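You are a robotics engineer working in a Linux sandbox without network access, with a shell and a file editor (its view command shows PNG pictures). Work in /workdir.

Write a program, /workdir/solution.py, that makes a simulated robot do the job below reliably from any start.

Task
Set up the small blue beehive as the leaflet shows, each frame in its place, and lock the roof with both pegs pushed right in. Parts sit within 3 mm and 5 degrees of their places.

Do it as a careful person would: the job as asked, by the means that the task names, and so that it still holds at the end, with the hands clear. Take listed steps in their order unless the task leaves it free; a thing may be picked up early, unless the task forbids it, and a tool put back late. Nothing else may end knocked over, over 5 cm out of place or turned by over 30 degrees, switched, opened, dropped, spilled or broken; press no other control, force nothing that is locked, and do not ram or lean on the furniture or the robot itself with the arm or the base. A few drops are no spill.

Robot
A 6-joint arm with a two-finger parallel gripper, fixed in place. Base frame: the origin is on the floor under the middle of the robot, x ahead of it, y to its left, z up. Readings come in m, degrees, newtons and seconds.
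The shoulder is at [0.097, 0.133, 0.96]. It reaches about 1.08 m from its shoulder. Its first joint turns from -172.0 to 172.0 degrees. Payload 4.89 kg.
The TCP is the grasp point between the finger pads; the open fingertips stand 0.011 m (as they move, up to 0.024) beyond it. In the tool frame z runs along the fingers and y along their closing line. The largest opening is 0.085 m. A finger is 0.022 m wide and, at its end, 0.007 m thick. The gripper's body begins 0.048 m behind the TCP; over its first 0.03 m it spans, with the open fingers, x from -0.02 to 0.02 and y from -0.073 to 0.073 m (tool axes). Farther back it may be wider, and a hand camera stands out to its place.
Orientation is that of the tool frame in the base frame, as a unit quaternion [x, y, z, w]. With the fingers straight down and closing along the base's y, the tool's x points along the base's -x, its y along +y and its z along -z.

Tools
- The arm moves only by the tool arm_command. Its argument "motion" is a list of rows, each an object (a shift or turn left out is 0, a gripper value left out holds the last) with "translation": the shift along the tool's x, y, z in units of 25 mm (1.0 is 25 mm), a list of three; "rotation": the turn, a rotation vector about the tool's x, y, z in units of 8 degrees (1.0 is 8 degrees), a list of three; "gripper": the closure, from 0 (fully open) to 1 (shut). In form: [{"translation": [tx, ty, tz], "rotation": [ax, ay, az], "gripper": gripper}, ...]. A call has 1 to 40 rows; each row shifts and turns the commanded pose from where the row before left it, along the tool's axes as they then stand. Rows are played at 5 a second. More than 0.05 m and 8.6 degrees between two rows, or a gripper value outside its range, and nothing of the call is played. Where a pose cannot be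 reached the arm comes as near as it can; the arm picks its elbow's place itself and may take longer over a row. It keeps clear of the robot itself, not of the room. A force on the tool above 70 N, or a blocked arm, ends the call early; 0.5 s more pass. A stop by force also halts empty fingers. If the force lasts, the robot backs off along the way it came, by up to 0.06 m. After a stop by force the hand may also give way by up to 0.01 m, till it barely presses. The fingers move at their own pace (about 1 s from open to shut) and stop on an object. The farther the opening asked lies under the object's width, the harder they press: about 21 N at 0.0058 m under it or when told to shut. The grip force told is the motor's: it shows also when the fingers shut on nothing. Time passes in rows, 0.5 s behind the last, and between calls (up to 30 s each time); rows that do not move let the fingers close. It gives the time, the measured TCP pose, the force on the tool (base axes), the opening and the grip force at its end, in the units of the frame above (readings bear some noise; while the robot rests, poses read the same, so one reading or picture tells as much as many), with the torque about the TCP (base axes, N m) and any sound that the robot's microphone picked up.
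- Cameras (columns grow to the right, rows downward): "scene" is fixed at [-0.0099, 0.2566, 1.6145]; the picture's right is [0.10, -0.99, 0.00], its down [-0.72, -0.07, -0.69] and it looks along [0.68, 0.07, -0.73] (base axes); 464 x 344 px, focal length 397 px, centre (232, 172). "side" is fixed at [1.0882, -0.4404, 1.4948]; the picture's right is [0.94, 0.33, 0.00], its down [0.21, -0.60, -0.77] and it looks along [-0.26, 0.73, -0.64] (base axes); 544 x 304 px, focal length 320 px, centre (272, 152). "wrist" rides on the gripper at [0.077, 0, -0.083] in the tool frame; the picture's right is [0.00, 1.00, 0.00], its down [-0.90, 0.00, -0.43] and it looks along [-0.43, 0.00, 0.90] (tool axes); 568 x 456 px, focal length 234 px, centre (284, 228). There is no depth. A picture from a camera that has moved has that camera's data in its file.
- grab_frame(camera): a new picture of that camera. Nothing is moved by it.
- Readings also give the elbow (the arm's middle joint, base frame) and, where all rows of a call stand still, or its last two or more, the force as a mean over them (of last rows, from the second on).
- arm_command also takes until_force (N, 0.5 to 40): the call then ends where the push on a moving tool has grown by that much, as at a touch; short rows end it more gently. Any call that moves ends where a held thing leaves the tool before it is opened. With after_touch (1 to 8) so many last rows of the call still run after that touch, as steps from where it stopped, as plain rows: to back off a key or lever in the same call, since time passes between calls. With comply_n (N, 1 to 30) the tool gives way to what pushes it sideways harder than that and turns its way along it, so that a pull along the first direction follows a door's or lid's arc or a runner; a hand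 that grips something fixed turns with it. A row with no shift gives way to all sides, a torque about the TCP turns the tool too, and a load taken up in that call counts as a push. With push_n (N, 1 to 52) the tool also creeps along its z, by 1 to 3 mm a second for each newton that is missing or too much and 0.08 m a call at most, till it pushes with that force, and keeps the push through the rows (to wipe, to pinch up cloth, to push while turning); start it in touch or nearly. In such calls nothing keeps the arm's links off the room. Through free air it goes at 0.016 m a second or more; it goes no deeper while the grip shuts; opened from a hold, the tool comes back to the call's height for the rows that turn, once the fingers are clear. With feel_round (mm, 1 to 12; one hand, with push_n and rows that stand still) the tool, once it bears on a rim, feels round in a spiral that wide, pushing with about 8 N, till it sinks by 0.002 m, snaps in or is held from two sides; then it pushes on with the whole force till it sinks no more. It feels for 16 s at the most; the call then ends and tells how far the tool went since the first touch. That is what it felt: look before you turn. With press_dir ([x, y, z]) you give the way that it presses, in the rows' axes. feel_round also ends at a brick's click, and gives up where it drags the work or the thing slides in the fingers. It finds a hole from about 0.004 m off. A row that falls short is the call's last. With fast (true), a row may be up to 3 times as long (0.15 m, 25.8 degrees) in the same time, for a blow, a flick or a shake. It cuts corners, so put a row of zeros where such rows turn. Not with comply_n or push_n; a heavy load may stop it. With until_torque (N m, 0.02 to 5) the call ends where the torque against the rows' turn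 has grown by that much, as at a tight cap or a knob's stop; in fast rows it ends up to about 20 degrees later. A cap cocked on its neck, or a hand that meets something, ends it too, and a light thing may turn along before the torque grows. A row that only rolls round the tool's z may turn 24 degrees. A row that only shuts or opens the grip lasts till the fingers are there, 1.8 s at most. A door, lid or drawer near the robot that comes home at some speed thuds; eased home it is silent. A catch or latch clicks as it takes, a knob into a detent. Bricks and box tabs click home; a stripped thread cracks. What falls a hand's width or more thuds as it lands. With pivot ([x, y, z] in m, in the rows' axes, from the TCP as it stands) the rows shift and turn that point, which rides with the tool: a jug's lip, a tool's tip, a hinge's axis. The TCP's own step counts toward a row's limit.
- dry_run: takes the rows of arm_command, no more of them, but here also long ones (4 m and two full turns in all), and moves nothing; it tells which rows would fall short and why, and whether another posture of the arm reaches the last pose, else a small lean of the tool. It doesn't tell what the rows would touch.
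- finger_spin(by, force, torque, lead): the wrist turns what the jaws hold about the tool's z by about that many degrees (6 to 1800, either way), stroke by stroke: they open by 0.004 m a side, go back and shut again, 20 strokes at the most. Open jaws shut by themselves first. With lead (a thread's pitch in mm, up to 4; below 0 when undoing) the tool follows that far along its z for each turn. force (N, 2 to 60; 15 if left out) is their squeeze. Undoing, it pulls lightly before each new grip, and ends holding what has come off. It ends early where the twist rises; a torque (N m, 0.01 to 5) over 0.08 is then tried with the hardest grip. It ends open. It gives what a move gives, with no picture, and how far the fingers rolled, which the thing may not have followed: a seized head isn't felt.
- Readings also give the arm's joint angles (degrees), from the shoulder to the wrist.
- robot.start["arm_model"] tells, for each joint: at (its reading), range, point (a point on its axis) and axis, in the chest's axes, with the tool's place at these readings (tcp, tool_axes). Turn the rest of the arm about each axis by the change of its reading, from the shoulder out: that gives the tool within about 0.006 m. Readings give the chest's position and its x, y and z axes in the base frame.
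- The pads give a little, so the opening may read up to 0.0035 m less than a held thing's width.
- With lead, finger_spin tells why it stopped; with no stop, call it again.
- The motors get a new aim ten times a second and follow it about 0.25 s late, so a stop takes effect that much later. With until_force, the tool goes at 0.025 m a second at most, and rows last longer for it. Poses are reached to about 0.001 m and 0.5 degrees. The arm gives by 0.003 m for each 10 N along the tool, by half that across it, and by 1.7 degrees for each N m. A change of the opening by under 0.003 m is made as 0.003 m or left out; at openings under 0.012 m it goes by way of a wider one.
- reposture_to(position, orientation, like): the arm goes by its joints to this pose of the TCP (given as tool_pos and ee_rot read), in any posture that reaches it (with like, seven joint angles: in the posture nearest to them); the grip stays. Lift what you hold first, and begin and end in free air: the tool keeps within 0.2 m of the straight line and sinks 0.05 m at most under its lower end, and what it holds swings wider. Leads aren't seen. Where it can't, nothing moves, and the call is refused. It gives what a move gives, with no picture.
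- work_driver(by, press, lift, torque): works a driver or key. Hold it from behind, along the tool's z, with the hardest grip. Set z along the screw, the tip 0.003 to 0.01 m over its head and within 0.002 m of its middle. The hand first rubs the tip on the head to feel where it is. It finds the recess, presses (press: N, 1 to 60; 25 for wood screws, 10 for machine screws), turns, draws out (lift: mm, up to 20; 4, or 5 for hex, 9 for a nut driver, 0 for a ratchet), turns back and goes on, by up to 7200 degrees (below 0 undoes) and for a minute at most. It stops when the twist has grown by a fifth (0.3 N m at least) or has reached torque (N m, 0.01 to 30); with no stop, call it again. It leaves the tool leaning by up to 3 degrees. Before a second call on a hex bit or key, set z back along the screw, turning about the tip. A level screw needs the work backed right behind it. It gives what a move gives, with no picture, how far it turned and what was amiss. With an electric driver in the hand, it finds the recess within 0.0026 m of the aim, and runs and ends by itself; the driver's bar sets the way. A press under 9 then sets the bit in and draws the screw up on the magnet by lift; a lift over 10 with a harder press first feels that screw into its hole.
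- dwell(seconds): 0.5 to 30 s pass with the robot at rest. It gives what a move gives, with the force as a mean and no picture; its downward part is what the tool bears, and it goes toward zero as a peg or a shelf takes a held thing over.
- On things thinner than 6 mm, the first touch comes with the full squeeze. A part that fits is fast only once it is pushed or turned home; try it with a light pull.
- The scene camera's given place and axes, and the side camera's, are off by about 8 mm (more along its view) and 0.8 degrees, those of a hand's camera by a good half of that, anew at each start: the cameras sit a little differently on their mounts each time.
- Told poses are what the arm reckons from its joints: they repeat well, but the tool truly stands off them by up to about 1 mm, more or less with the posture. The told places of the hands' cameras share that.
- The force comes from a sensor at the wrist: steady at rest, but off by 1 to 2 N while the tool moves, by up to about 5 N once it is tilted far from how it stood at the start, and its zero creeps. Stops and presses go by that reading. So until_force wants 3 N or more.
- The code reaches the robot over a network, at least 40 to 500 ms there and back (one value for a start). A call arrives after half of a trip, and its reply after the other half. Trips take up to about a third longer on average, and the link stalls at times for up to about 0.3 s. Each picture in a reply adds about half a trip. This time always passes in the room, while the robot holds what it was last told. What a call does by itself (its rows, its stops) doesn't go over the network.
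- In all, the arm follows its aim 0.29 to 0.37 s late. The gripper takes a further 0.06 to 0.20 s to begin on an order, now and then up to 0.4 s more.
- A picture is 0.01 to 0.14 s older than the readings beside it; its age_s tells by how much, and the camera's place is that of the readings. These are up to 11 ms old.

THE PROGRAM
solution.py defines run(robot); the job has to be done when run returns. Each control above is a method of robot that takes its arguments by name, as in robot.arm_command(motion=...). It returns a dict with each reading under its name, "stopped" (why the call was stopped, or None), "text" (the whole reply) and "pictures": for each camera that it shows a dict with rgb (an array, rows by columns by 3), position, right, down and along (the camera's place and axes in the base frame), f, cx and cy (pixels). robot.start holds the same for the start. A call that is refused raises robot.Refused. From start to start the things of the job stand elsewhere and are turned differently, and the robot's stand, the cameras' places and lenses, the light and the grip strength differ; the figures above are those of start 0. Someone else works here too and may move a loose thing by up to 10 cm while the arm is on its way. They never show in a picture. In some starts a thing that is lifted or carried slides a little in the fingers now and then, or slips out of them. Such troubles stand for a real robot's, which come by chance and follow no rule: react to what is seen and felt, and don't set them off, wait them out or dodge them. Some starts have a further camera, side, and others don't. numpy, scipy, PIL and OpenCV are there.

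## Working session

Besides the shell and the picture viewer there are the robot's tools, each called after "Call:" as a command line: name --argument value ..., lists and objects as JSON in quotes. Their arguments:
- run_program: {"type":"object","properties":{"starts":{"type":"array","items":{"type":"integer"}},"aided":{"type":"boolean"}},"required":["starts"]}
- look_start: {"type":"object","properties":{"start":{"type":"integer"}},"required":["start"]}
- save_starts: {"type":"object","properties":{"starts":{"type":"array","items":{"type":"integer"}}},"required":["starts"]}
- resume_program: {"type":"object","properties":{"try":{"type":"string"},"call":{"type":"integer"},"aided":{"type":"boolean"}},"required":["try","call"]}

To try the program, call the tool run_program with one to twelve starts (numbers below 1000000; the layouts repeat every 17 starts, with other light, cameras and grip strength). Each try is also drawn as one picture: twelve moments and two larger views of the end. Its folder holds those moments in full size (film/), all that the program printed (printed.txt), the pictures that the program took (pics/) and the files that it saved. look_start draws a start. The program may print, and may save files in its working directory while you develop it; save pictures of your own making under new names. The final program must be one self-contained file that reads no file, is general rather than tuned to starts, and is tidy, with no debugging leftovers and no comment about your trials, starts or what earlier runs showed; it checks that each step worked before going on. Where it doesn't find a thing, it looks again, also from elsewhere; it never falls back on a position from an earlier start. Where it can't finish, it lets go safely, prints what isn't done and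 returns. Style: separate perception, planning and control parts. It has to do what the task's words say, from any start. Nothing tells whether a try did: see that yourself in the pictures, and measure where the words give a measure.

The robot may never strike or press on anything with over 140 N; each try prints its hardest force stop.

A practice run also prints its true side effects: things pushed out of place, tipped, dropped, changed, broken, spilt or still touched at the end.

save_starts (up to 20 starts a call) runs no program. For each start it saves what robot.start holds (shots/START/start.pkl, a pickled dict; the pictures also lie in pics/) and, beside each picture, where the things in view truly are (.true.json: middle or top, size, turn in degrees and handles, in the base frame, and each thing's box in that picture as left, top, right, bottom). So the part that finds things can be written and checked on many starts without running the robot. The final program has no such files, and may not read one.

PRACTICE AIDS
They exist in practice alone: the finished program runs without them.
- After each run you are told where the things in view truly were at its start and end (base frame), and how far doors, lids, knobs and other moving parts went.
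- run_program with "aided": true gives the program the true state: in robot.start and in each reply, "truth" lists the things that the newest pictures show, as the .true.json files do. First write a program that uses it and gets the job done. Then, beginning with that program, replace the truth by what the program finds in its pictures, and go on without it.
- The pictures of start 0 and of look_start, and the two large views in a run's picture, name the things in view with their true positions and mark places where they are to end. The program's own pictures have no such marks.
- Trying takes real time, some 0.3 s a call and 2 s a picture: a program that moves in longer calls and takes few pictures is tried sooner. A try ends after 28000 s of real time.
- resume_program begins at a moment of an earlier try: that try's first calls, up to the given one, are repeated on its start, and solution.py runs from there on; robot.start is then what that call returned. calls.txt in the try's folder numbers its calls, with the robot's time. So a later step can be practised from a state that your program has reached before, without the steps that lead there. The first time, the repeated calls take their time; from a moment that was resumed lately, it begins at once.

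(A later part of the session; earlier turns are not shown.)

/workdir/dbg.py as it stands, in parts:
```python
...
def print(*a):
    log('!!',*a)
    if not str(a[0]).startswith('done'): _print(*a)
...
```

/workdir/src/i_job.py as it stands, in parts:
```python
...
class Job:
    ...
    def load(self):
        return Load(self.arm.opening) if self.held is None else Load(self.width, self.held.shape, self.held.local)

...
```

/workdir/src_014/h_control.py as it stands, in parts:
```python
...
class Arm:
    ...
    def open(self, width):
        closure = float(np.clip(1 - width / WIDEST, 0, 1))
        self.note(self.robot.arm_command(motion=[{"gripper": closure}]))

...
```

```bash
cd /workdir; cat src/e_kinematics.py src/f_clearance.py
```

```text
# ======================================================================================
# Planning: reach
# ======================================================================================

DOWN = np.diag([-1.0, 1.0, -1.0, 1.0])


def hand_pose(point, heading, lean=0.0, sway=0.0):
    """The tool at a point, fingers down, its camera looking towards the heading.

    A positive lean swings the fingers towards the heading, which lowers the camera; sway tips them sideways.
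    """
    return pose(point) @ turn(Z, heading) @ turn(Y, -lean) @ turn(X, sway) @ DOWN


class Kinematics:
    """The arm's measures, and its joint angles for a tool pose (elbow up, wrist not flipped)."""

    def __init__(self, start):
        model = start["arm_model"]
        chest = pose(start["chest position"], np.array(start["chest axes"]).T)
        foot, _, _, elbow, wrist, hub, _ = apply(chest, model["point"])
        tcp = apply(chest, model["tcp"])
        side = chest[:3, :3] @ model["axis"][1]
        fingers = chest[:3, :3] @ model["axis"][6]

        def in_plane(v):
            return np.linalg.norm(v - (v @ side) * side)

        self.foot = foot
        self.upper, self.fore = in_plane(elbow - foot), in_plane(wrist - elbow)
        self.fore_offset, self.offset = (wrist - foot) @ side, (hub - foot) @ side
        self.hand = (tcp - hub) @ fingers
        self.link = np.linalg.norm(tcp - self.hand * fingers - hub)
        self.limits = np.delete(np.array(model["range"]), 2, axis=0)

    def wrist_axes(self, point, fingers):
        """The wrist's centre, the normal of the arm's plane, and the direction of the link before the wrist."""
        centre = point - self.hand * fingers
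        out = centre - self.foot
        swing = np.arctan2(out[1], out[0]) - np.arcsin(min(1.0, self.offset / np.hypot(*out[:2])))
        side = np.array([-np.sin(swing), np.cos(swing), 0.0])
        return centre, side, unit(np.cross(fingers, side))

    def roll(self, tool):
        """The last joint's angle."""
        link = self.wrist_axes(tool[:3, 3], tool[:3, 2])[2]
        return np.degrees(np.arctan2(link @ tool[:3, 1], -link @ tool[:3, 0]))

    def rolled(self, point, fingers, roll):
        """The tool pose with the fingers this way and the last joint at this angle."""
        link = self.wrist_axes(point, fingers)[2]
        return pose(point, np.column_stack([-link, np.cross(fingers, -link), fingers])) @ turn(Z, roll)

    def solve(self, tool):
        """The six joint angles and points along the arm's outer links, or None if out of reach."""
        fingers = tool[:3, 2]
        centre, side, link = self.wrist_axes(tool[:3, 3], fingers)
        ahead = np.cross(side, Z)
        hub = centre - self.link * link
        out, up = (hub - self.foot) @ ahead, (hub - self.foot)[2]
        cosine = (out ** 2 + up ** 2 - self.upper ** 2 - self.fore ** 2) / (2 * self.upper * self.fore)
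        if abs(cosine) > 1:
            return None
        bend = np.arccos(cosine)
        lift = np.arctan2(out, up) - np.arctan2(self.fore * np.sin(bend), self.upper + self.fore * cosine)
        pitch = np.arctan2(link @ ahead, link[2])
        pitch += 2 * np.pi * (pitch < -np.pi / 2)
        joints = np.degrees([np.arctan2(ahead[1], ahead[0]), lift, bend, lift + bend + np.pi / 2 - pitch,
                             np.pi / 2 - np.arcsin(fingers @ side), np.radians(self.roll(tool))])
        wrist = hub - (self.offset - self.fore_offset) * side
        elbow = self.foot + self.upper * (np.sin(lift) * ahead + np.cos(lift) * Z) + self.fore_offset * side
        links = [centre + 0.03 * fingers, centre - 0.02 * fingers, hub, hub - 0.02 * link, (hub + wrist) / 2, wrist,
                 *(wrist + share * (elbow - wrist) for share in (0.15, 0.3, 0.5, 0.75))]
        return joints, np.array(links)

    def swing(self, start, end, share):
        """A pose on the way round the robot's foot, with the last joint turning evenly and so within its range."""
        ends = np.array([start[:3, 3], end[:3, 3]]) - self.foot
        radii, angles = np.hypot(ends[:, 0], ends[:, 1]), np.arctan2(ends[:, 1], ends[:, 0])
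        weights = np.array([1 - share, share])
        radius, angle = weights @ radii, weights @ angles
        point = self.foot + [radius * np.cos(angle), radius * np.sin(angle), weights @ ends[:, 2]]
        fingers = unit(sum(weight * turn(Z, np.degrees(angle - own))[:3, :3] @ tool[:3, 2]
                           for weight, own, tool in zip(weights, angles, (start, end))))
        return self.rolled(point, fingers, weights @ [self.roll(start), self.roll(end)])
# ======================================================================================
# Planning: clearance and routes
# ======================================================================================

LINK_RADIUS = 52 * MM
NEAREST_WRIST = 0.29
TRAVEL_MARGIN = 12 * MM


@functools.cache
def hand_points(millimetres):
    """Points on the hand's surface at an opening (tool frame), and the room that each one needs round it."""
    solids = hand_solids(millimetres)
    groups = [(solid.surface(4 * MM), 0.0) for solid in solids[0:2] + solids[4:6]]
    groups += [(solid.surface(8 * MM), 1.5 * MM) for solid in solids[2:4] + solids[6:]]
    groups += [(MM * np.array([(0, 0, z) for z in range(-100, -190, -20)]), 43 * MM),
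               (box((60, 92), (-46, 46), (-112, -76)).surface(12 * MM), 5 * MM),
               (box((30, 60), (-15, 15), (-125, -95)).surface(12 * MM), 5 * MM)]
    return (np.vstack([points for points, _ in groups]),
            np.concatenate([np.full(len(points), room) for points, room in groups]))


def clearance(points, room, bodies, enough=30 * MM):
    """The least free distance between points, each with room round it, and bodies; at most `enough`."""
    room = np.broadcast_to(room, len(points))
    least = enough
    for solids, at in bodies:
        local = apply(inverse(at), points)
        low, high = (local - room[:, None]).min(0) - least, (local + room[:, None]).max(0) + least
        for solid in solids:
            if (solid.high > low).all() and (solid.low < high).all():
                least = min(least, (solid.distance(local) - room).min())
    return least


class Load:
    """What the hand is like on a way: its opening, and the shape that it holds with its pose in the tool frame."""

    def __init__(self, opening, shape=None, hold=None):
        self.points, self.room = hand_points(int(np.clip(round(opening / MM), 0, 85)))
        if shape is not None:
            self.points = np.vstack([self.points, apply(hold, shape.surface)])
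            self.room = np.concatenate([self.room, np.zeros(len(shape.surface))])


class Leg:
    """A stretch of a route: the tool's pose as a function of the share of the way."""

    def __init__(self, along):
        self.along = along
        poses = [along(share) for share in np.linspace(0, 1, 7)]
        self.length, self.angle = 6 * np.max([gap(a, b) for a, b in zip(poses, poses[1:])], axis=0)

    def poses(self, step, turn_step):
        count = int(max(self.length / step, self.angle / turn_step)) + 1
        return [self.along(share) for share in np.linspace(0, 1, count + 1)]


def line(start, end):
    return Leg(lambda share: blend(start, end, share))


class Planner:
    """Tells where the arm can go without touching anything, and by which way."""

    def __init__(self, start):
        self.arm = Kinematics(start)
        self.bracket = inverse(tool_pose(start)) @ camera_pose(start["pictures"]["wrist"])

    def links(self, tool):
        """Points along the arm, or None where the pose is out of easy reach or the arm would meet itself."""
        solved = self.arm.solve(tool)
        if solved is None:
            return None
        (swing, _, bend, pitch, yaw, roll), links = solved
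        fine = (abs(swing) < 165 and 14 < bend < 152 and 10 < pitch < 215 and 25 < yaw < 155 and abs(roll) < 172
                and np.hypot(*(links[1] - self.arm.foot)[:2]) > NEAREST_WRIST)
        return links if fine else None

    def free(self, tool, load, bodies):
        """The free distance round the arm, the hand and its load; far below zero where it is out of reach."""
        links = self.links(tool)
        if links is None:
            return -1.0
        return clearance(np.vstack([apply(tool, load.points), links]),
                         np.concatenate([load.room, np.full(len(links), LINK_RADIUS)]), bodies)

    def passes(self, leg, load, bodies, margin, step=15 * MM):
        poses = leg.poses(step, 6.0)
        return (all(self.links(tool) is not None for tool in poses[1:])
                and all(self.free(tool, load, bodies) >= margin for tool in poses[1:]))

    def raised(self, tool, height, inward):
        out = tool.copy()
        out[2, 3] = max(tool[2, 3], height)
        out[:2, 3] -= inward * unit((tool[:3, 3] - self.arm.foot)[:2])
        return out

    def ways_up(self, tool, height, load, bodies):
        """A free way from a pose up to a height, as its corners: straight up, or partly inwards if reach is short."""
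        margin = min(TRAVEL_MARGIN / 2, self.free(tool, load, bodies) - 0.7 * MM)
        for inward, share in ((0, 0), (0.04, 0.5), (0.04, 0), (0.09, 0.5), (0.09, 0), (0.15, 0)):
            corners = [tool, self.raised(tool, tool[2, 3] + share * (height - tool[2, 3]), 0),
                       self.raised(tool, height, inward)]
            corners = [tool] + [b for a, b in zip(corners, corners[1:]) if gap(a, b)[0] > 0.1 * MM]
            if all(self.passes(line(a, b), load, bodies, margin) for a, b in zip(corners, corners[1:])):
                return corners
        return None

    def route(self, start, end, load, bodies, beneath=()):
        """Legs that lead from one pose to another over the bodies, and on the way across over those beneath; or None."""
        ends = min(self.free(start, load, bodies), self.free(end, load, bodies))
        if self.links(end) is None:
            return None
        distance, angle = gap(start, end)
        if distance < 0.06 and angle < 20 and self.passes(line(start, end), load, bodies,
                                                          min(TRAVEL_MARGIN, ends - 0.7 * MM), 5 * MM):
            return [line(start, end)]
        for height in min(start[2, 3], end[2, 3]) + 0.03 * np.arange(13):
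            up, down = self.ways_up(start, height, load, bodies), self.ways_up(end, height, load, bodies)
            if up is None or down is None:
                continue
            across = Leg(functools.partial(self.arm.swing, up[-1], down[-1]))
            if self.passes(across, load, [*bodies, *beneath], TRAVEL_MARGIN):
                down = down[::-1]
                return [*map(line, up, up[1:]), across, *map(line, down, down[1:])]
        return None

    def viewpoints(self, point, distance, heading, lean):
        """Reachable tool poses whose camera has the point well in view, those nearest to the wish first."""
        choices = sorted(itertools.product(range(-180, 180, 15), (-20, -10, 0, 10, 20, 30, 40, 50)),
                         key=lambda choice: abs(choice[0]) / 45 + abs(choice[1]) / 15)
        sight = self.bracket[:3, :3] @ unit((0, -0.12, 1))
        for more_heading, more_lean in choices:
            if -30 <= lean + more_lean <= 45:
                tool = hand_pose(point, heading + more_heading, lean + more_lean)
                tool = tool @ pose(-self.bracket[:3, 3] - distance * sight)
                if self.links(tool) is not None:
                    yield tool
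```

```bash
cd /workdir; cat src/g_grips.py src/h_control.py
```

```text
# ======================================================================================
# Planning: the leaflet's steps, and grips for them
# ======================================================================================

STANDOFF = 0.07


class Step:
    """A part's place in the thing that takes it, the way it goes in, and how far before it to stop and look (mm)."""

    def __init__(self, name, kind, site, place, stops, way=-Z):
        self.name, self.kind, self.site = name, kind, site
        self.place, self.way, self.stops = place, way, MM * np.array(stops)
        self.rest = place @ shift(0, -1 * MM, -1 * MM) @ turn(X, 7) if site == "roof" else place
        self.part = None

    def before(self, distance):
        """The part's pose in its site, this far before its place."""
        return pose(-distance * self.way) @ self.place


def leaflet():
    def place(*millimetres):
        return pose(MM * np.array(millimetres))

    frames = [("honey frame", 1), ("honey frame", 4), ("wax frame", 2), ("wax frame", 3), ("feeder", 5)]
    return [Step("gate in its guides", "gate", "hive", place(0, -72, 12), (110, 36)),
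            *(Step(f"{kind} in slot {slot}", kind, "hive", place(36 * (slot - 3), 0, 110), (105, 26))
              for kind, slot in frames),
            Step("crown board on the hive", "crown board", "hive", place(0, 0, 111), (70, 14)),
            Step("cork in the round hole", "cork", "crown board", place(72, 0, 2), (45, 17)),
            Step("queen cage in the slot", "queen cage", "crown board", place(-18, 0, -29), (75, 47)),
            Step("roof on the hive", "roof", "hive", place(0, 0, 75), (85,)),
            Step("left peg in", "peg", "roof", place(-54, -75, 11), (60, 27), Y),
            Step("right peg in", "peg", "roof", place(54, -75, 11), (60, 27), Y)]


class Grip:
    """A way to hold a part: its width there (mm), and the hand's pose at the fingertips in the part's frame."""

    def __init__(self, width, tips, cost=0.0):
        self.width, self.tips, self.cost = width * MM, tips, cost
        self.tool = self.swayed(0)

    def swayed(self, degrees):
        """The tool's pose when it is tipped sideways about the pads; the part rights itself as it is lifted."""
        return self.tips @ shift(z=-6 * MM) @ turn(X, degrees) @ shift(z=6 * MM - fingertip(self.width))


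def grip_over(width, x, lowest, heading, lean, cost=0.0):
    """A grip whose pads are centred over a spot on the part's x axis and reach down to a height."""
    tips = turn(Z, heading)[:3, 0] * 5 * np.tan(np.radians(lean)) + (x, 0, lowest + 11 * abs(np.sin(np.radians(lean))))
    return Grip(width, hand_pose(MM * tips, heading, lean), cost + abs(lean) / 20)


def grip_before(width, farthest, lowest, lean, cost):
    """A grip that leans away from a wall behind the part: its pads reach to a limit in y and down to a height."""
    tips = (0, farthest - 11 * np.cos(np.radians(lean)), lowest + 11 * np.sin(np.radians(lean)))
    return Grip(width, hand_pose(MM * np.array(tips), 90, lean), cost)


def grips(kind):
    """The ways to hold a part of this kind for putting it in its place."""
    if kind == "gate":
        return [grip_before(48, 3, 32, lean, abs(lean - 20) / 10) for lean in (15, 20, 25)]
    if kind == "crown board":
        return [grip_over(20, 23, 14, heading, lean, 2 * abs(np.cos(np.radians(heading))))
                for heading in range(0, 360, 30) for lean in (0, 10)]
    if kind == "cork":
        return [grip_over(28, 0, 11.5, heading, lean, abs(heading - 90) / 90)
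                for heading in (30, 60, 90, 120, 150) for lean in (0, 10)]
    if kind == "queen cage":
        standing = [grip_over(width, 0, 43, heading, lean)
                    for width, heading in ((16, 90), (16, 270), (36, 0), (36, 180)) for lean in (0, 10, 20)]
        return standing + [Grip(36, hand_pose(MM * np.array((-1.5, 0, 46.5)), heading, lean), 3)
                           for heading, lean in ((0, 45), (180, -45))]
    if kind == "roof":
        return [grip_over(16, 0, 102, heading, lean) for heading in (0, 180) for lean in (0, 10, -10, 20, -20)]
    if kind == "peg":
        return [grip_before(16, -3.5, -6.5, lean, abs(lean - 25) / 10) for lean in (20, 25, 30)]
    return [grip_over(22, 0, -8, 90, lean) for lean in (0, 10)]


PEG_PUSH = grip_before(0, -24, -9.3, 25, 0)
PINCHES = {"peg": [(16, X, (0, -12, 0))],
           "queen cage": [(36, Y, (0, 0, 47)), (30, Y, (0, 0, 24)), (54, Z, (0, 0, 27)), (16, X, (0, 0, 48))],
           "gate": [(48, X, (0, 0, 34)), (8, Y, (0, 0, 40)), (52, Z, (0, 0, 26))],
           "cork": [(28, X, (0, 0, 16)), (23, Z, (0, 0, 11.5))]}


def moving_grips(kind):
    """Further grips, good enough to move a part to a better spot: from all round each pair of parallel sides."""
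    found = grips(kind)
    for width, axis, centre in PINCHES.get(kind, ()):
        for sign, angle, depth in itertools.product((1, -1), range(0, 360, 15), (5, 2.5, 0)):
            across = np.roll(axis, 1)
            axes = np.column_stack([across, sign * axis, np.cross(across, sign * axis)])
            found.append(Grip(width, pose(MM * np.array(centre), axes) @ turn(Y, angle) @ shift(z=depth * MM),
                              1 - depth / 5))
    return found


def symmetries(kind):
    """The turns after which a part looks and fits the same."""
    if kind == "cork":
        return [turn(Z, angle) for angle in range(0, 360, 15)]
    if kind == "peg":
        return [turn(Y, angle) for angle in range(0, 360, 90)]
    return [turn(Z, angle) for angle in ((0,) if kind in ("roof", "crown board") else (0, 180))]


class Transfer:
    """How to take a part: the turn that renames its sides, the grip, and the hand's sway and opening as it comes."""

    def __init__(self, symmetry, grip, sway, opening, cost):
        self.symmetry, self.grip, self.opening, self.cost = symmetry, grip, opening, cost
        self.tool = grip.swayed(sway)


class Handling:
    """Chooses grips that suit both where a part lies and where it is to go."""

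    def __init__(self, planner):
        self.planner = planner

    def strain(self, tool):
        """A cost for poses near the ends of the arm's range."""
        (_, _, bend, _, _, roll), _ = self.planner.arm.solve(tool)
        return (roll / 150) ** 4 + 2 * ramp(bend, 35, 14)

    def standoff(self, tool, load, bodies, distance=STANDOFF):
        """A pose from which the hand gets to this one in a straight line, or None."""
        margin = min(3 * MM, self.planner.free(tool, load, bodies) - 0.7 * MM)
        back = -tool[:3, 2]
        inward = -unit((tool[:3, 3] - self.planner.arm.foot) * (1, 1, 0))
        slide = tool[:3, 0] * (inward @ tool[:3, 0])
        for way, share in itertools.product((back, Z, unit(back + 0.4 * slide)), (1.0, 0.6)):
            start = pose(share * distance * way) @ tool
            if self.planner.passes(line(tool, start), load, bodies, margin, 7 * MM):
                return start
        return None

    def release_gap(self, tool, width, way, bodies):
        """How far before this pose the hand has to let go for its opening fingers to stay clear; None if too far."""
        load = Load(width + 4 * MM)
        for distance in MM * np.arange(0, 21):
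            if self.planner.free(pose(-distance * way) @ tool, load, bodies) >= 0.8 * MM:
                return distance
        return None

    def takings(self, kind, at, choices, bodies):
        """Ways to take a part with these grips, each given with a cost: one way for each grip, the best first."""
        options = []
        for (grip, cost), symmetry, sway in itertools.product(choices, symmetries(kind), (0, 6, -6, 12, -12)):
            tool = at @ symmetry @ grip.swayed(sway)
            if tool[2, 2] < -0.55 and self.planner.links(tool) is not None:
                cost += grip.cost + self.strain(tool) + abs(sway) / 2 + 1 + tool[2, 2]
                options += [Transfer(symmetry, grip, sway, min(WIDEST, grip.width + spare * MM), cost + more)
                            for spare, more in ((14, 0), (9, 0.5), (6, 1.5))]
        offered = set()
        for option in sorted(options, key=lambda option: option.cost):
            tool, load = at @ option.symmetry @ option.tool, Load(option.opening)
            if (option.grip not in offered and self.planner.free(tool, load, bodies) >= 0.8 * MM
                    and self.standoff(tool, load, bodies) is not None):
                offered.add(option.grip)
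                yield option

    def placings(self, choices, step, site, bodies, most=20 * MM):
        """Those of the grips with which a part can be brought to its place, each with a cost."""
        found = []
        for grip in choices:
            tool, first = site @ step.place @ grip.tool, site @ step.before(step.stops[0]) @ grip.tool
            if tool[2, 2] < -0.55 and self.planner.links(tool) is not None and self.planner.links(first) is not None:
                early = self.release_gap(tool, grip.width, site[:3, :3] @ step.way, bodies)
                if early is not None and early <= most:
                    found.append((grip, self.strain(tool) + early / (5 * MM)))
        return found

    def stagings(self, part, choices, scene):
        """Steps that set a part down on the board where one of these grips can take it, each with its cost."""
        board, bodies = scene.parts("board")[0], scene.bodies(part)
        others, options = scene.bodies(part, board)[2:], []
        for face, yaw in itertools.product(FACES[part.kind], range(0, 360, 45)):
            for x in (60, 0, 120, -60, 180, -120, -180, -240):
                place = flat_pose(x * MM, -110 * MM, face.height, yaw) @ face.to_part
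                if clearance(apply(board.at @ place, part.shape.surface), 0, others) > 22 * MM:
                    taking = next(self.takings(part.kind, board.at @ place, choices, bodies), None)
                    if taking is not None:
                        options.append((taking.cost, Step("staging", part.kind, "board", place, (25,))))
                    break
        return options

    def plan(self, part, step, scene):
        """How to take a part and the step to take it to: its own step if a grip suits both, else a staging."""
        bodies = scene.bodies(part)
        choices = self.placings(grips(part.kind), step, scene.parts(step.site)[0].at, bodies)
        direct = next(self.takings(part.kind, part.at, choices, bodies), None)
        if direct is not None:
            return direct, step
        moves = [(grip, 0) for grip in moving_grips(part.kind)]
        takings = list(itertools.islice(self.takings(part.kind, part.at, moves, bodies), 30))
        options = [(taking.cost + cost, taking, staging)
                   for cost, staging in self.stagings(part, choices, scene) for taking in takings]
        for _, taking, staging in sorted(options, key=lambda option: option[0]):
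            if self.placings([taking.grip], staging, scene.parts("board")[0].at, bodies, 0):
                return taking, staging
        return None, None
# ======================================================================================
# Control
# ======================================================================================

ROW_SHIFT, ROW_TURN, MOST_ROWS = 0.025, 8.0, 40
AIM_SLACK = freedom(0.7, 0.35)
STILL = {"translation": [0.0, 0.0, 0.0]}


class Arm:
    """The arm and its gripper. Rows count from the pose last asked for, the aim, which the tool stands a little off."""

    def __init__(self, robot, bracket):
        self.robot = robot
        self.bracket = bracket
        self.mount = np.eye(4)
        self.aim = tool_pose(robot.start)
        self.note(robot.start)

    def note(self, reply):
        self.at = tool_pose(reply)
        self.opening = reply["gripper_width"]
        self.force = np.array(reply["force"], float)
        self.moment = np.array(reply["moment"], float)
        self.stopped = reply.get("stopped")

    def play(self, poses, **options):
        """Runs through the poses, a row for each, and comes to rest. Tells whether nothing stopped it."""
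        path = [self.aim, *poses]
        steps = [untwist(inverse(a) @ b) for a, b in zip(path, poses)]
        rows = [{"translation": (step[:3] / ROW_SHIFT).tolist(), "rotation": (np.degrees(step[3:]) / ROW_TURN).tolist()}
                for step in steps] + [STILL] * 2
        for first in range(0, len(rows), MOST_ROWS):
            self.note(self.robot.arm_command(motion=rows[first:first + MOST_ROWS], **options))
            if self.stopped:
                break
        self.aim = poses[-1]
        if self.stopped:
            self.aim = min((blend(a, b, share) for a, b in zip(path, poses) for share in np.linspace(0, 1, 6)),
                           key=lambda tool: gap(tool, self.at)[0])
        self.aim = self.at @ twist(np.clip(untwist(inverse(self.at) @ self.aim), -AIM_SLACK, AIM_SLACK))
        return not self.stopped

    def follow(self, legs, laden=False):
        """Follows a route, easing in and out of each leg. Tells whether it got to the end."""
        step, turn_step = (0.02, 4.0) if laden else (0.03, 5.2)
        poses = []
        for leg in legs:
            shares = np.linspace(0, 1, int(max(leg.length / step, leg.angle / turn_step)) + 3)[1:]
            poses += [leg.along(share * share * (3 - 2 * share)) for share in shares]
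        if not self.play(poses):
            return False
        distance, angle = gap(self.at, poses[-1])
        return distance < 4 * MM and angle < 2

    def feel(self, end, force, step=2 * MM, **options):
        """Goes straight to a pose in short rows, unless the push on the tool grows by the force on the way."""
        return self.play(line(self.aim, end).poses(step, 1.0)[1:], until_force=force, **options)

    def trim(self, end, axis):
        """Poses are reached to a millimetre only: asks for neighbouring ones until the tool is true along an axis."""
        for _ in range(3):
            miss = (end - self.at)[:3, 3]
            if abs(miss @ axis) > 0.38 * MM:
                most = np.argmax(miss * axis * np.sign(miss @ axis))
                self.play([pose(MM * np.sign(miss[most]) * np.eye(3)[most]) @ self.aim])

    def open(self, width):
        closure = float(np.clip(1 - width / WIDEST, 0, 1))
        self.note(self.robot.arm_command(motion=[{"gripper": closure}]))

    def shut(self):
        self.open(0.0)

    def rest(self):
        self.note(self.robot.dwell(seconds=0.5))

    def look(self):
        view = View(self.robot.grab_frame(camera="wrist")["pictures"]["wrist"])
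        self.at = view.told @ inverse(self.bracket)
        view.camera, view.tool, view.opening = view.told @ self.mount, self.at, self.opening
        return view

    def look_from(self, camera):
        return View(self.robot.grab_frame(camera=camera)["pictures"][camera])
```

```bash
cd /workdir; cat src/i_job.py
```

```text
# ======================================================================================
# The job
# ======================================================================================

TRIES = 7
TALLEST = 125 * MM
HIVE_SIGHTS = [((0, 0, 116), 0.2, 0, -15), ((0, 0, 116), 0.2, -60, 5), ((0, 0, 116), 0.2, -130, -10),
               ((0, -40, 90), 0.25, 0, 25), ((0, 0, 116), 0.2, 60, 5), ((0, 0, 116), 0.2, 130, -10)]
NUDGES = [(0, 0), (0, 0), (1, 0), (-1, 0), (0, 1), (0, -1), (2, 0), (-2, 0)]
SURVEY = [(-350, 70, 60), (-200, 70, 60), (-330, -120, 0), (-120, -120, 0), (80, -120, 0), (260, -120, 0),
          (420, -100, 0), (350, 70, 60), (200, 90, 60)]


class Mishap(Exception):
    """Something went otherwise than planned."""


class Job:
    def __init__(self, robot):
        self.start = robot.start
        self.planner = Planner(robot.start)
        self.handling = Handling(self.planner)
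        self.arm = Arm(robot, self.planner.bracket)
        self.steps = leaflet()
        self.scene = None
        self.held = None
        self.width, self.gripped = 0.0, None

    # ---------------------------------------------------------------- moving about

    def load(self):
        return Load(self.arm.opening) if self.held is None else Load(self.width, self.held.shape, self.held.local)

    def check_hold(self):
        if self.held is not None and self.arm.opening < self.width - 5 * MM:
            raise Mishap(f"the {self.held.kind} slipped out")

    def follow(self, legs):
        arrived = self.arm.follow(legs, self.held is not None)
        self.check_hold()
        if not arrived:
            raise Mishap("the arm did not get through")

    def travel(self, tool, unseen=()):
        """Goes to a pose by a free way, if possible high over the table. Tells whether there was a way."""
        bodies = [*self.scene.bodies(self.held), *unseen]
        for beneath in ([self.scene.blanket(TALLEST)], [])[self.held is not None:]:
            legs = self.planner.route(self.arm.at, tool, self.load(), bodies, beneath)
            if legs is not None:
                self.follow(legs)
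                return True
        return False

    def visit(self, point, distance, heading=0, lean=-15, height=TALLEST, shows=None):
        """A view of a point, taken from above everything of this height; None if there is no place for it."""
        unseen = [self.scene.blanket(height)]
        for tool in self.planner.viewpoints(point, distance, yaw_of(self.scene.bench) + 90 + heading, lean):
            if (self.planner.free(tool, self.load(), self.scene.bodies(self.held) + unseen) > 15 * MM
                    and (shows is None or shows((tool @ self.planner.bracket)[:3, 3])) and self.travel(tool, unseen)):
                return self.arm.look()
        return None

    def back_off(self, distance=STANDOFF):
        """Draws the empty hand back from what it is at."""
        start = self.handling.standoff(self.arm.at, self.load(), self.scene.bodies(), distance)
        self.follow([line(self.arm.at, self.arm.at @ shift(z=-distance / 2) if start is None else start)])

    # ---------------------------------------------------------------- finding things

    def room_views(self):
        """Pictures of the room: those of the start first, then new ones from high up all round the robot."""
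        top = tool_pose(self.start)
        for name, picture in self.start["pictures"].items():
            yield View(picture, top, self.start["gripper_width"]) if name == "wrist" else View(picture)
        for bearing in (0, 40, -40, 80, -80):
            tool = hand_pose(self.planner.arm.foot * (1, 1, 0) + apply(turn(Z, bearing), (0.5, 0, top[2, 3] + 0.1)),
                             bearing)
            legs = self.planner.route(self.arm.at, tool, self.load(), [], [([box((-2000, 2000), (-2000, 2000), (-500, -30))], pose(top[:3, 3]))])
            if legs is not None:
                self.follow(legs)
                yield self.arm.look()

    def find_hive(self):
        """Finds the hive, and with it the hand camera's true place."""
        for room in self.room_views():
            for rough in spot_hive(room, self.start["tool_pos"][2]):
                away = rough[:3, 1] @ (rough[:3, 3] - self.planner.arm.foot) > 0
                self.scene = Scene(rough @ turn(Z, 0 if away else 180))
                view = self.visit(apply(rough, (0, 0, 116 * MM)), 0.36, lean=-10, height=200 * MM)
                found = view and sight_hive(view, self.scene.bench)
                if not found or not found.good(0.6):
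                    continue
                self.scene = Scene(found.at)
                views = [view] + [self.visit(apply(found.at, MM * np.array(point)), *sight)
                                  for point, *sight in HIVE_SIGHTS]
                views = [view for view in views if view]
                found, mount = calibrate(views, found.at)
                if found.good(0.6):
                    self.scene, self.arm.mount = Scene(found.at), mount
                    return views
        raise Mishap("the hive was not found")

    def survey(self, views=(), heading=0, distance=0.29):
        """Looks over the whole board and takes stock of the parts that are not known yet."""
        bench = self.scene.bench
        views = [*views, *(self.visit(apply(bench, MM * np.array(spot)), distance, heading) for spot in SURVEY)]
        views = [view for view in views if view]
        if not self.scene.parts("board"):
            self.scene.add_board(views)
        self.scene.add_parts(views, apply(bench, (0.02, -0.04, 0)), (1.2, 0.6))

    def search(self, kind, near):
        """Looks for a missing part round a point, then all over the table, each from more than one side."""
        known, views = len(self.scene.parts(kind)), []
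        for offset, heading in (((0, 0), 0), ((-0.08, 0.05), 50), ((0.08, 0.05), -50)) if near is not None else ():
            view = self.visit(near + self.scene.bench[:3, :2] @ offset, 0.27, heading)
            views += [view] if view else []
            self.scene.add_parts(views, near, (0.5, 0.5))
            if len(self.scene.parts(kind)) > known:
                return
        for heading, distance in ((0, 0.29), (60, 0.26), (-60, 0.33)):
            self.survey((), heading, distance)
            if len(self.scene.parts(kind)) > known:
                return

    def lose(self, part):
        """Forgets where a part is, and looks for it again."""
        self.scene.things.remove(part)
        self.search(part.kind, part.middle)

    def inspect(self, point):
        """Views of a point from three sides."""
        views = [self.visit(point, 0.21, heading, lean) for heading, lean in ((0, 20), (70, 5), (-70, 5))]
        return [view for view in views if view]

    def view_side(self, at, least):
        """A view of the side of the roof that is the front for this pose of it, if there is one so square on."""
        marks, bodies = apply(at, ROOF_FRONT.points[::3]), self.scene.occluders()

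        def shows(eye):
            return np.mean((unit(eye - marks) @ -at[:3, 1]) * ~hidden(eye, marks, bodies)) > least

        return self.visit(apply(at, MM * np.array((0, -75, 40))), 0.27, yaw_of(at) - yaw_of(self.scene.bench), 20,
                          shows=shows)

    def orient_roof(self, roof):
        """Finds out which long side of the roof is its front, from the holes and the number on it."""
        for least, angle in itertools.product((0.55, 0.4, 0.25), (0, 180)):
            view = self.view_side(roof.at @ turn(Z, angle), least)
            if view is None:
                continue
            if not self.scene.track(roof, [view]):
                self.lose(roof)
                raise Mishap("the roof is not where it was")
            found = check(ROOF_FRONT, [view], roof.at @ turn(Z, angle), self.scene.occluders(roof))
            if found.count >= 30 and not 0.3 < found.support < 0.5:
                roof.at = roof.at @ turn(Z, angle if found.support > 0.4 else angle + 180)
                return

    def choose(self, step):
        """The loose part for a step: of two alike, the nearer one."""
        for searched in (False, True):
            loose = [part for part in self.scene.parts(step.kind) if part.base is None]
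            if loose:
                return min(loose, key=lambda part: np.linalg.norm(part.middle - self.scene.hive.middle))
            if not searched:
                self.search(step.kind, None)
        raise Mishap(f"no {step.kind} was found")

    # ---------------------------------------------------------------- taking a part

    def review(self, part):
        """Looks at a part and what lies round it. Whatever has left its place is looked for again."""
        view = self.arm.look()
        if not self.scene.track(part, [view]):
            lost = [part]
        else:
            lost = [thing for thing in self.scene.things if thing.kind in SHAPES and thing.base is None
                    and thing is not part and np.linalg.norm(thing.middle - part.middle) < 0.2
                    and self.scene.gone(thing, view)]
        if lost:
            self.back_off()
            self.lose(lost[0])
            raise Mishap(f"the {lost[0].kind} is not where it was")

    def come_to(self, part, step):
        """Brings the open hand before a part. Gives the way to take it and the step that the grip is for."""
        for _ in range(3):
            transfer, target = self.handling.plan(part, step, self.scene)
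            if transfer is None:
                break
            planned = part.at = part.at @ transfer.symmetry
            load, bodies = Load(transfer.opening), self.scene.bodies(part)
            if not self.travel(self.handling.standoff(planned @ transfer.tool, load, bodies)):
                break
            self.arm.open(transfer.opening)
            self.review(part)
            distance, angle = gap(planned @ transfer.tool, part.at @ transfer.tool)
            if distance < 4 * MM and (angle < 5 or part.kind == "cork"):
                if part.kind == "cork":
                    part.at = pose(part.at[:3, 3], planned[:3, :3])
                self.follow([line(self.arm.at, part.at @ inverse(planned) @ self.arm.at)])
                return transfer, target
        raise Mishap(f"the hand cannot get at the {part.kind}")

    def take(self, part, step):
        """Takes a part and lifts it a little. Gives the step that the grip is for."""
        transfer, target = self.come_to(part, step)
        for _ in range(2):
            aim = part.at @ transfer.tool
            self.arm.feel(aim, 5, 4 * MM)
            if gap(self.arm.at, aim)[0] > 2.5 * MM:
                self.back_off()
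                raise Mishap(f"the fingers met something at the {part.kind}")
            self.review(part)
            if gap(aim, part.at @ transfer.tool)[0] > 3 * MM:
                self.back_off()
                raise Mishap(f"the {part.kind} is not quite where it was")
            if gap(self.arm.at, part.at @ transfer.tool)[0] < 1.2 * MM:
                break
        off = untwist(inverse(part.at @ transfer.tool) @ self.arm.at) * (1, 0, 1, 0, 1, 0)
        self.arm.shut()
        if not -5 * MM < self.arm.opening - transfer.grip.width < 2.5 * MM:
            self.arm.open(transfer.opening)
            self.back_off()
            raise Mishap(f"the grip on the {part.kind} failed")
        self.held, self.width = part, transfer.grip.width
        part.base, part.local = self.arm, inverse(transfer.grip.tool @ twist(off))
        self.gripped = part.local
        self.arm.feel(shift(z=12 * MM) @ self.arm.at, 14, 3 * MM)
        self.check_hold()
        return target

    # ---------------------------------------------------------------- putting it in

    def tool_for(self, step, distance):
        """Where the tool is when the held part is this far before its place."""
        return self.scene.parts(step.site)[0].at @ step.before(distance) @ inverse(self.held.local)

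    def track_site(self, step, views):
        site = self.scene.parts(step.site)[0]
        for thing in (site.base, site) if step.site != "board" else ():
            if thing is not None:
                self.scene.track(thing, views)

    def line_up(self, step, distance):
        """Holds the part before its place, by what the camera sees of both."""
        for _ in range(3):
            aim = self.tool_for(step, distance)
            if gap(self.arm.aim, aim)[0] > 1 * MM:
                self.follow([line(self.arm.at, aim)])
            view = self.arm.look()
            self.gripped = self.scene.track_held(self.held, view, self.gripped)
            self.track_site(step, [view])
            if gap(aim, self.tool_for(step, distance))[0] < 2 * MM:
                break

    def put_in(self, step):
        """Brings the held part into its place, as far as the fingers can go with it."""
        if not self.travel(self.tool_for(step, step.stops[0])):
            raise Mishap(f"there is no way for the {step.kind}")
        for distance in step.stops[:-1]:
            self.line_up(step, distance)
        way = self.scene.parts(step.site)[0].at[:3, :3] @ step.way
        for ahead, aside in NUDGES:
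            self.line_up(step, step.stops[-1])
            side = self.arm.at[:3, 1]
            nudge = pose(MM * (ahead * np.cross(side, way) + aside * side))
            early = self.handling.release_gap(self.tool_for(step, 0), self.width, way, self.scene.bodies(self.held))
            if early is None:
                break
            self.follow([line(self.arm.at, nudge @ self.tool_for(step, step.stops[-1]))])
            self.arm.feel(nudge @ self.tool_for(step, early or -2.5 * MM), 4, 1.5 * MM)
            self.check_hold()
            if (self.tool_for(step, early) - self.arm.at)[:3, 3] @ way < 2.2 * MM:
                if early:
                    self.arm.trim(self.tool_for(step, early), side)
                return
        self.follow([line(self.arm.at, self.tool_for(step, step.stops[0]))])
        raise Mishap(f"the {step.kind} does not go in")

    def sits(self, part, step, views):
        """Whether the views show the part in its place; None if they do not show it."""
        site = self.scene.parts(step.site)[0]
        self.track_site(step, views)
        if not self.scene.track_placed(part, views, [site.at @ pose(-MM * short * step.way) @ step.rest
                                                     for short in (0, 5, 10, 16)]):
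            return None
        off = apply(part.local, part.shape.middle) - apply(step.rest, part.shape.middle)
        if part.kind == "peg":
            return np.linalg.norm(off * (1, 0.3, 1)) < 3 * MM
        return np.linalg.norm(off) < 2.5 * MM and np.degrees(np.arccos(part.local[:3, 2] @ step.rest[:3, 2])) < 4

    def let_go(self, step):
        """Lets go of the part in its place, draws back, and tells whether the part sits there."""
        part = self.held
        self.arm.open(self.width + 4 * MM)
        self.held = None
        part.attach(self.scene.parts(step.site)[0])
        part.local = step.rest
        self.back_off()
        views = [self.arm.look()]
        if part.kind == "roof":
            views += filter(None, [self.view_side(part.at, 0.4)])
        sits = self.sits(part, step, views)
        if not sits:
            views += self.inspect(apply(part.at, part.shape.top))
            sits = self.sits(part, step, views)
        if part.kind == "roof" and sits and check(ROOF_FRONT, views, part.at).support < 0.3:
            part.at, sits = part.at @ turn(Z, 180), False
        if sits and step.site != "board":
            return True
        part.attach(None)
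        if sits is None:
            self.lose(part)
        return False

    def push_home(self, step):
        """Pushes a peg right in with the shut fingers. Tells whether it is in, by touch and by sight."""
        roof = self.scene.parts("roof")[0]
        self.arm.shut()

        def tool(distance):
            return roof.at @ step.before(distance) @ PEG_PUSH.tool

        if not self.travel(tool(25 * MM)):
            raise Mishap("there is no way to the peg")
        self.track_site(step, [self.arm.look()])
        self.arm.feel(tool(-3 * MM), 3.5, 1.5 * MM)
        short = (tool(0) - self.arm.at)[:3, 3] @ roof.at[:3, 1]
        self.follow([line(self.arm.at, tool(25 * MM))])
        return short < 1.5 * MM

    # ---------------------------------------------------------------- the whole

    def recover(self):
        """Empties the hand after a mishap."""
        part, self.held = self.held, None
        if part is not None:
            part.attach(None)
            self.arm.open(self.width + 4 * MM)
            self.back_off()
            self.lose(part)

    def carry_out(self, step):
        for _ in range(TRIES):
            try:
                part = self.choose(step)
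                if part.kind == "roof":
                    self.track_site(self.steps[6], self.inspect(apply(self.scene.hive.at, HIVE.top)))
                    self.orient_roof(part)
                if self.let_go_after(self.take(part, step)):
                    step.part = part
                    return
            except Mishap as mishap:
                print(f"{step.name}: {mishap}")
                self.recover()
        raise Mishap("too many tries")

    def let_go_after(self, target):
        self.put_in(target)
        return self.let_go(target)

    def run(self):
        try:
            self.survey(self.find_hive())
            for step in self.steps:
                self.carry_out(step)
                print(f"done: {step.name}")
            for step in self.steps[-2:]:
                print("done: push", any(self.push_home(step) for _ in range(3)))
        except Mishap as mishap:
            print(f"gave up: {mishap}")
            print("not done: " + ", ".join(step.name for step in self.steps if step.part is None))
        if self.scene is not None:
            self.visit(self.scene.hive.middle, 0.4, lean=10)


def run(robot):
    Job(robot).run()
```

```bash
cd /workdir; cat dev.py d0.py c1.py lg.sh g1.py; ls runs
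```

```text
import glob,os,json,pickle
from PIL import Image
def source(parts='abcdef'):
    return "\n\n".join(open(f).read() for f in sorted(glob.glob('/workdir/src/*.py')) if os.path.basename(f)[0] in parts)
def loadpic(path):
    import numpy as np
    p=json.load(open(path[:-4]+'.json'))
    for k in ('position','right','down','along'): p[k]=np.array(p[k])
    p['rgb']=np.array(Image.open(path).convert('RGB')); return p
def save(a,name,s=1):
    import cv2
    Image.fromarray(cv2.resize(a,None,fx=s,fy=s,interpolation=cv2.INTER_CUBIC) if s!=1 else a).save(name)
import numpy as np, pickle, cv2, time, json, glob
from dev import *
exec(source('abcdefg'))
np.set_printoptions(precision=2,suppress=True,linewidth=160)
def load(run):
    d=pickle.load(open(f'runs/{run}/views.pkl','rb')); out=[]
    for r in d['views']:
        v=View(r['pic'],r['tool'],r['opening']); v.camera=v.told@d['mount']; v.tag=r['tag']; v.truth=r['truth']; out.append(v)
    return out,d['hive']
def tile(ims,name,cols=2,s=1):
    h=max(i.shape[0] for i in ims); w=max(i.shape[1] for i in ims)
    ims=[np.pad(i,((0,h-i.shape[0]),(0,w-i.shape[1]),(0,0))) for i in ims]
    while len(ims)%cols: ims.append(ims[0]*0)
    a=np.vstack([np.hstack(ims[k:k+cols]) for k in range(0,len(ims),cols)])
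    Image.fromarray(cv2.resize(a,None,fx=s,fy=s,interpolation=cv2.INTER_AREA if s<1 else cv2.INTER_CUBIC)).save(name)
def overlay(v,items,s=3,crop=None,bodies=()):
    im=cv2.resize(v.rgb,None,fx=s,fy=s,interpolation=cv2.INTER_CUBIC); allp=[]
    for shape,at in items:
        idx,px,n=edge_points(v,shape,at,bodies); allp.append(px)
        for p in px: cv2.circle(im,tuple(np.round(((p+0.5)*s-0.5)*4).astype(int)),3,(255,0,0),-1,cv2.LINE_AA,2)
    if crop is not None and len(np.vstack(allp)):
        px=np.vstack(allp); lo=np.maximum((px.min(0)-crop)*s,0).astype(int); hi=((px.max(0)+crop)*s).astype(int); im=im[lo[1]:hi[1],lo[0]:hi[0]]
    return im
def show6(t): d=untwist(t); return np.r_[d[:3]*1000,np.degrees(d[3:])]
RUNS=[f'009_start{k}' for k in (0,2,3,5,6,9,11,14,16)]
NAMES={'red-marked honey frame':'honey','pale wax frame':'wax','frame feeder':'feeder','entrance gate':'gate','crown board':'crown','queen cage':'cage','cork bung':'cork','hive roof':'roof','roof peg':'peg','hive body':'hive'}
def truth_pose(o):
    n=NAMES.get(o['name']); c=flat_pose(*o['centre'],o['yaw'])
    if n in('honey','wax','feeder'): return c@shift(z=0.0425)
    if n=='gate': return c@shift(z=-0.026)
    if n=='crown': return c@shift(z=-0.0145)
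    if n=='cage': return c@turn(Y,o['tilt'])@shift(z=-0.027)
    if n=='cork': return c@shift(z=-0.0115)
    if n=='roof': return c@shift(z=-0.059)
    if n=='peg': return c@shift(y=0.0015)
    if n=='hive': return c@shift(0,0.0165,-0.058)
def truths(vs):
    d={}
    for v in vs:
        for o in v.truth or []:
            if o['name'] in NAMES: d[(o['name'],tuple(o['centre']))]=o
    return [(NAMES[o['name']],truth_pose(o),o) for o in d.values()]
def loadrun(run):
    d=pickle.load(open(f'runs/{run}/views.pkl','rb')); out=[]
    for r in d['views']:
        v=View(r['pic'],r['tool'],r['opening']); v.camera=v.told@d['mount']; v.truth=r['truth']; v.things=r['things']; v.call=r['call']; out.append(v)
    return out,d['hive']
ALL=dict(SHAPES,hive=HIVE,board=BOARD,rack=RACK,holder=HOLDER)
def edge_report(shape,items,reach=2.5):
    acc={}
    for v,at,bodies in items:
        idx,px,n=edge_points(v,shape,at,bodies)
        if len(idx)<3: continue
        e=shape.edges[idx]; miss,clear=nearest_edges(v,px,n,e,reach); cr=crowded(px,n,e)
        terms=motion_terms(v,apply(at,shape.points[idx]),n)@at[:3,:3]*MM
        for k in np.unique(e):
            m=(e==k)&(clear>0.4)&~cr
            if m.sum()>=2: acc.setdefault(k,[]).append((terms[m],miss[m]))
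    for k,l in sorted(acc.items()):
        if shape.kinds[shape.edges==k][0]==2: continue
        A=np.vstack([a for a,b in l]); b=np.concatenate([b for a,b in l]); w0=np.concatenate([np.full(len(b),1/len(b)) for a,b in l]); x=np.zeros(3)
        for it in range(8):
            w=w0/(1+((b-A@x)/0.5)**2); N=A.T@(A*w[:,None])/0.3**2+np.eye(3)/9; x=np.linalg.solve(N,A.T@(w*b)/0.3**2)
        p=shape.points[shape.edges==k].mean(0)*1000; t=shape.tangents[shape.edges==k][0]
        print(f'{k:3d} {shape.tags[k]:8s} dir {"xyz"[np.abs(t).argmax()]} at',p,'->',p+x,'sd',np.sqrt(np.diag(np.linalg.inv(N))),len(l),'rms %.2f'%np.median(np.abs(b-A@x)))
KIND={'red-marked honey frame':'honey frame','pale wax frame':'wax frame','frame feeder':'feeder','entrance gate':'gate','crown board':'crown board','queen cage':'queen cage','cork bung':'cork','hive roof':'roof','roof peg':'peg','hive body':'hive'}
def truth_of(v,kind,near):
    os_=[o for o in v.truth or [] if KIND.get(o['name'])==kind]
    return min(os_,key=lambda o:np.linalg.norm(np.array(o['centre'])-near),default=None)
def believed(vs,k,kind,near=None):
    """pose of the thing after view k was used (the one nearest to the tool)"""
    v=vs[min(k+1,len(vs)-1)]; near=vs[k].tool[:3,3] if near is None else near
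    return min((at for n,at in v.things if n==kind),key=lambda at:np.linalg.norm(at[:3,3]-near))
def crop(v,point,half=60,s=4,items=(),bodies=()):
    im=overlay(v,items,s,bodies=bodies); c=v.project(np.array([point]))[0][0]
    im=np.pad(im,((half*s,)*2,(half*s,)*2,(0,0))); x,y=(np.clip(c,0,(v.width,v.height))*s).astype(int)
    return im[y:y+2*half*s,x:x+2*half*s]
from d0 import *
def one(run,ks):
    d=pickle.load(open(f'runs/{run}/views.pkl','rb')); out=[]
    for k in ks:
        r=d['views'][k]; v=View(r['pic'],r['tool'],r['opening']); v.camera=v.told@d['mount']; v.truth=r['truth']; v.things=r['things']; v.call=r['call']; out.append(v)
    return out,d['hive']
if __name__=='__main__':
    vs,H=one('014_start0',[87,89,90])
    ims=[crop(v,apply(H,(x,-0.08,0.086)),50,4) for v,x in zip(vs,(0.054,0.054,0.0))]
    vs,H=one('014_start9',[77,78,79])
    ims+=[crop(v,apply(H,(0.022,0.258,0.08)),100,2) for v in vs]
    tile(ims,'v/a.png',3)
#!/bin/bash
# usage: lg.sh run from-pattern [n]
sed -n "/$2/,\$p" runs/$1/log.txt | grep -v "follow True" | sed 's/the force on the tool changed by as much as was asked; the commanded pose now lies on the row.s line, as far along as the tool got//; s/-0\.0/0/g; s/ 0\.0/ 0/g;s/\[0\.0/[0/g' | cut -c1-${4:-200} | head -${3:-60}
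from d0 import *
exec(source('efg'))
LAY={};START={}
for k in range(17):
    d={}
    for f in sorted(glob.glob(f'shots/{k}/pics/*.true.json')):
        t=json.load(open(f)); t=t if isinstance(t,list) else t.get('things',t)
        for o in t: d[(o['name'],tuple(o['centre']))]=o
    LAY[k]=list(d.values()); START[k]=pickle.load(open(f'shots/{k}/start.pkl','rb'))
K={'roof':'roof','crown':'crown board','feeder':'feeder','honey':'honey frame','wax':'wax frame','gate':'gate','cage':'queen cage','cork':'cork','peg':'peg'}
def scene_of(k):
    g=[o for o in LAY[k] if o['name']=='entrance gate'][0]['centre']
    H=flat_pose(g[0]-0.124,g[1]+0.298,0.752,-45)@shift(0,0.0165,0)
    sc=Scene(H); sc.things.append(Thing('board',BOARD,H@shift(y=-0.0547)))
    for o in LAY[k]:
        n=NAMES.get(o['name'])
        if n in K:
            at=truth_pose(o)
            if n=='cage' and o['tilt']>40:
                at=flat_pose(*o['centre'][:2],0.740,o['yaw']+180)@resting(SHAPES['queen cage'],turn(Y,86)); at[:2,3]+=np.array(o['centre'][:2])-apply(at,(0,0,0.027))[:2]
            sc.things.append(Thing(K[n],SHAPES[K[n]],at))
    sc.things.append(Thing('rack',RACK,sc.parts('feeder')[0].at@shift(z=-0.097)))
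    sc.things.append(Thing('holder',HOLDER,sc.parts('gate')[0].at))
    return sc
if __name__=='__main__':
  for k in range(17):
    sc=scene_of(k); pl=Planner(START[k]); hd=Handling(pl); out=f'{k:2d}'; t=time.time()
    for st in leaflet():
        site=sc.parts(st.site)[0]; c=[p for p in sc.parts(st.kind) if p.base is None]
        if not c: out+=f' | {st.kind[:4]} unseen'; continue
        part=c[0]
        o,to=hd.plan(part,st,sc)
        if o is None: out+=f' | {st.kind[:4]} NONE'
        else:
            out+=f' | {st.kind[:4]} {o.cost:.1f}'
            if to is not st:
                out+=f' stage{to.place[0,3]*1000:.0f},{yaw_of(to.place):.0f},z{to.place[2,2]:.1f} w{o.grip.width*1000:.0f}'; part.at=sc.parts('board')[0].at@to.place; o,to=hd.plan(part,st,sc); out+=f' {o.cost:.1f}'
        part.at=site.at@st.place; part.attach(site)
    print(out,'%.1fs'%(time.time()-t))
008_start0
008_start1
008_start11
008_start12
008_start13
008_start15
008_start16
008_start4
008_start7
008_start8
009_start0
009_start11
009_start14
009_start16
009_start2
009_start3
009_start5
009_start6
009_start9
012_start0
012_start10
012_start16
012_start3
013_start3
014_start0
014_start1
014_start10
014_start11
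014_start16
014_start2
014_start3
014_start4
014_start5
014_start6
014_start7
014_start9
015_start17
015_start18
015_start19
015_start20
015_start21
015_start22
015_start23
015_start24
015_start25
015_start26
015_start27
015_start28
016_start0
016_start17
016_start19
016_start25
016_start28
016_start3
016_start6
016_start7
```

```bash
cd /workdir; for r in runs/016_start*; do echo $r; grep -E "DROP|!! err" $r/log.txt; done; ls runs/016_start0; python - <<'E'
import pickle
d=pickle.load(open('runs/016_start0/views.pkl','rb'))
print(d['views'][20]['truth'][:3])
E
```

```text
runs/016_start0
DROP gate row 8 of 28 at 278.0 -129.0 50.0 views 19 23
DROP honey frame row 19 of 20 at -72.0 0.0 50.0 views 26 30
DROP wax frame row 9 of 19 at -120.0 20.0 50.0 views 40 44
DROP feeder row 22 of 29 at 62.0 3.0 50.0 views 52 56
!! err Mishap('the arm did not get through')
!! err IndexError('list index out of range')
!! err IndexError('list index out of range')
!! err Mishap('the arm did not get through')
!! err Mishap('the hand cannot get at the peg')
runs/016_start17
DROP gate row 14 of 28 at 148.0 -88.0 50.0 views 19 23
DROP honey frame row 12 of 20 at -105.0 9.0 50.0 views 26 30
!! err Mishap('the fingers met something at the wax frame')
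!! err Mishap('the fingers met something at the wax frame')
DROP feeder row 13 of 29 at -141.0 38.0 50.0 views 40 44
DROP crown board row 20 of 25 at -10.0 -3.0 50.0 views 47 51
!! err IndexError('list index out of range')
!! err IndexError('list index out of range')
DROP roof row 17 of 34 at 123.0 38.0 50.0 views 53 57
!! err IndexError('list index out of range')
runs/016_start19
DROP gate row 26 of 28 at -0.0 -72.0 50.0 views 19 23
DROP honey frame row 17 of 20 at -72.0 -0.0 50.0 views 25 29
DROP wax frame row 8 of 19 at -143.0 25.0 50.0 views 37 41
DROP feeder row 9 of 29 at -234.0 34.0 50.0 views 50 54
DROP crown board row 9 of 29 at -304.0 -126.0 50.0 views 56 60
!! err IndexError('list index out of range')
!! err IndexError('list index out of range')
DROP roof row 12 of 34 at 186.0 52.0 50.0 views 63 67
!! err IndexError('list index out of range')
runs/016_start25
DROP gate row 27 of 28 at -1.0 -73.0 50.0 views 18 22
DROP honey frame row 16 of 20 at -72.0 -1.0 50.0 views 24 28
!! err Mishap('the wax frame is not where it was')
DROP wax frame row 27 of 29 at -35.0 -1.0 50.0 views 33 37
!! err Mishap('no wax frame was found')
DROP feeder row 18 of 30 at -22.0 28.0 50.0 views 39 43
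DROP cork row 15 of 21 at 91.0 -13.0 50.0 views 51 55
DROP queen cage row 20 of 25 at -17.0 1.0 50.0 views 58 62
DROP roof row 8 of 37 at 307.0 68.0 50.0 views 65 69
!! err IndexError('list index out of range')
runs/016_start28
DROP gate row 26 of 27 at -1.0 -72.0 50.0 views 18 22
DROP honey frame row 17 of 20 at -72.0 -0.0 50.0 views 25 29
DROP wax frame row 10 of 19 at -95.0 15.0 50.0 views 37 41
DROP feeder row 11 of 30 at -197.0 37.0 50.0 views 50 54
DROP cork row 14 of 23 at 135.0 -37.0 50.0 views 62 66
DROP queen cage row 21 of 42 at 294.0 -101.0 50.0 views 69 73
DROP roof row 14 of 61 at 264.0 35.0 50.0 views 76 80
!! err IndexError('list index out of range')
runs/016_start3
DROP gate row 24 of 28 at -0.0 -72.0 50.0 views 18 22
DROP honey frame row 12 of 20 at -105.0 10.0 50.0 views 24 28
!! err Mishap('the wax frame is not where it was')
DROP wax frame row 17 of 29 at -133.0 29.0 50.0 views 33 37
!! err Mishap('no wax frame was found')
!! err Mishap('the feeder is not where it was')
DROP cork row 10 of 21 at 160.0 -93.0 50.0 views 46 50
DROP queen cage row 11 of 34 at 346.0 -166.0 50.0 views 53 57
DROP roof row 10 of 46 at 289.0 90.0 50.0 views 60 64
!! err IndexError('list index out of range')
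runs/016_start6
DROP gate row 8 of 28 at 275.0 -129.0 50.0 views 18 22
DROP honey frame row 19 of 20 at -72.0 0.0 50.0 views 24 28
DROP wax frame row 10 of 19 at -95.0 17.0 50.0 views 37 41
DROP feeder row 18 of 29 at -8.0 24.0 50.0 views 50 54
DROP crown board row 9 of 53 at -284.0 -174.0 50.0 views 57 61
!! err IndexError('list index out of range')
!! err IndexError('list index out of range')
DROP roof row 13 of 40 at 257.0 69.0 50.0 views 63 67
!! err IndexError('list index out of range')
runs/016_start7
DROP gate row 21 of 27 at 4.0 -73.0 50.0 views 19 23
DROP honey frame row 14 of 20 at -76.0 1.0 50.0 views 25 29
!! err Mishap('the wax frame is not where it was')
DROP wax frame row 19 of 29 at -88.0 17.0 50.0 views 32 36
!! err Mishap('no wax frame was found')
DROP feeder row 21 of 30 at 39.0 11.0 50.0 views 39 43
DROP crown board row 27 of 30 at -1.0 1.0 50.0 views 45 49
!! err IndexError('list index out of range')
!! err IndexError('list index out of range')
DROP roof row 26 of 51 at 145.0 67.0 50.0 views 52 56
!! err IndexError('list index out of range')
calls.txt
film
film.png
log.txt
pics
printed.txt
solution.py
views.pkl
[{'name': 'red-marked honey frame', 'centre': [0.501, 0.623, 0.806], 'size': [0.022, 0.12, 0.085], 'yaw': -45.0, 'tilt': 0, 'foot_top_z': [0.764, 0.849]}, {'name': 'pale wax frame', 'centre': [0.599, 0.525, 0.806], 'size': [0.022, 0.12, 0.085], 'yaw': -45.0, 'tilt': 0, 'foot_top_z': [0.764, 0.849]}, {'name': 'pale wax frame', 'centre': [0.469, 0.656, 0.806], 'size': [0.022, 0.12, 0.085], 'yaw': -45.0, 'tilt': 0, 'foot_top_z': [0.764, 0.849]}]
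```

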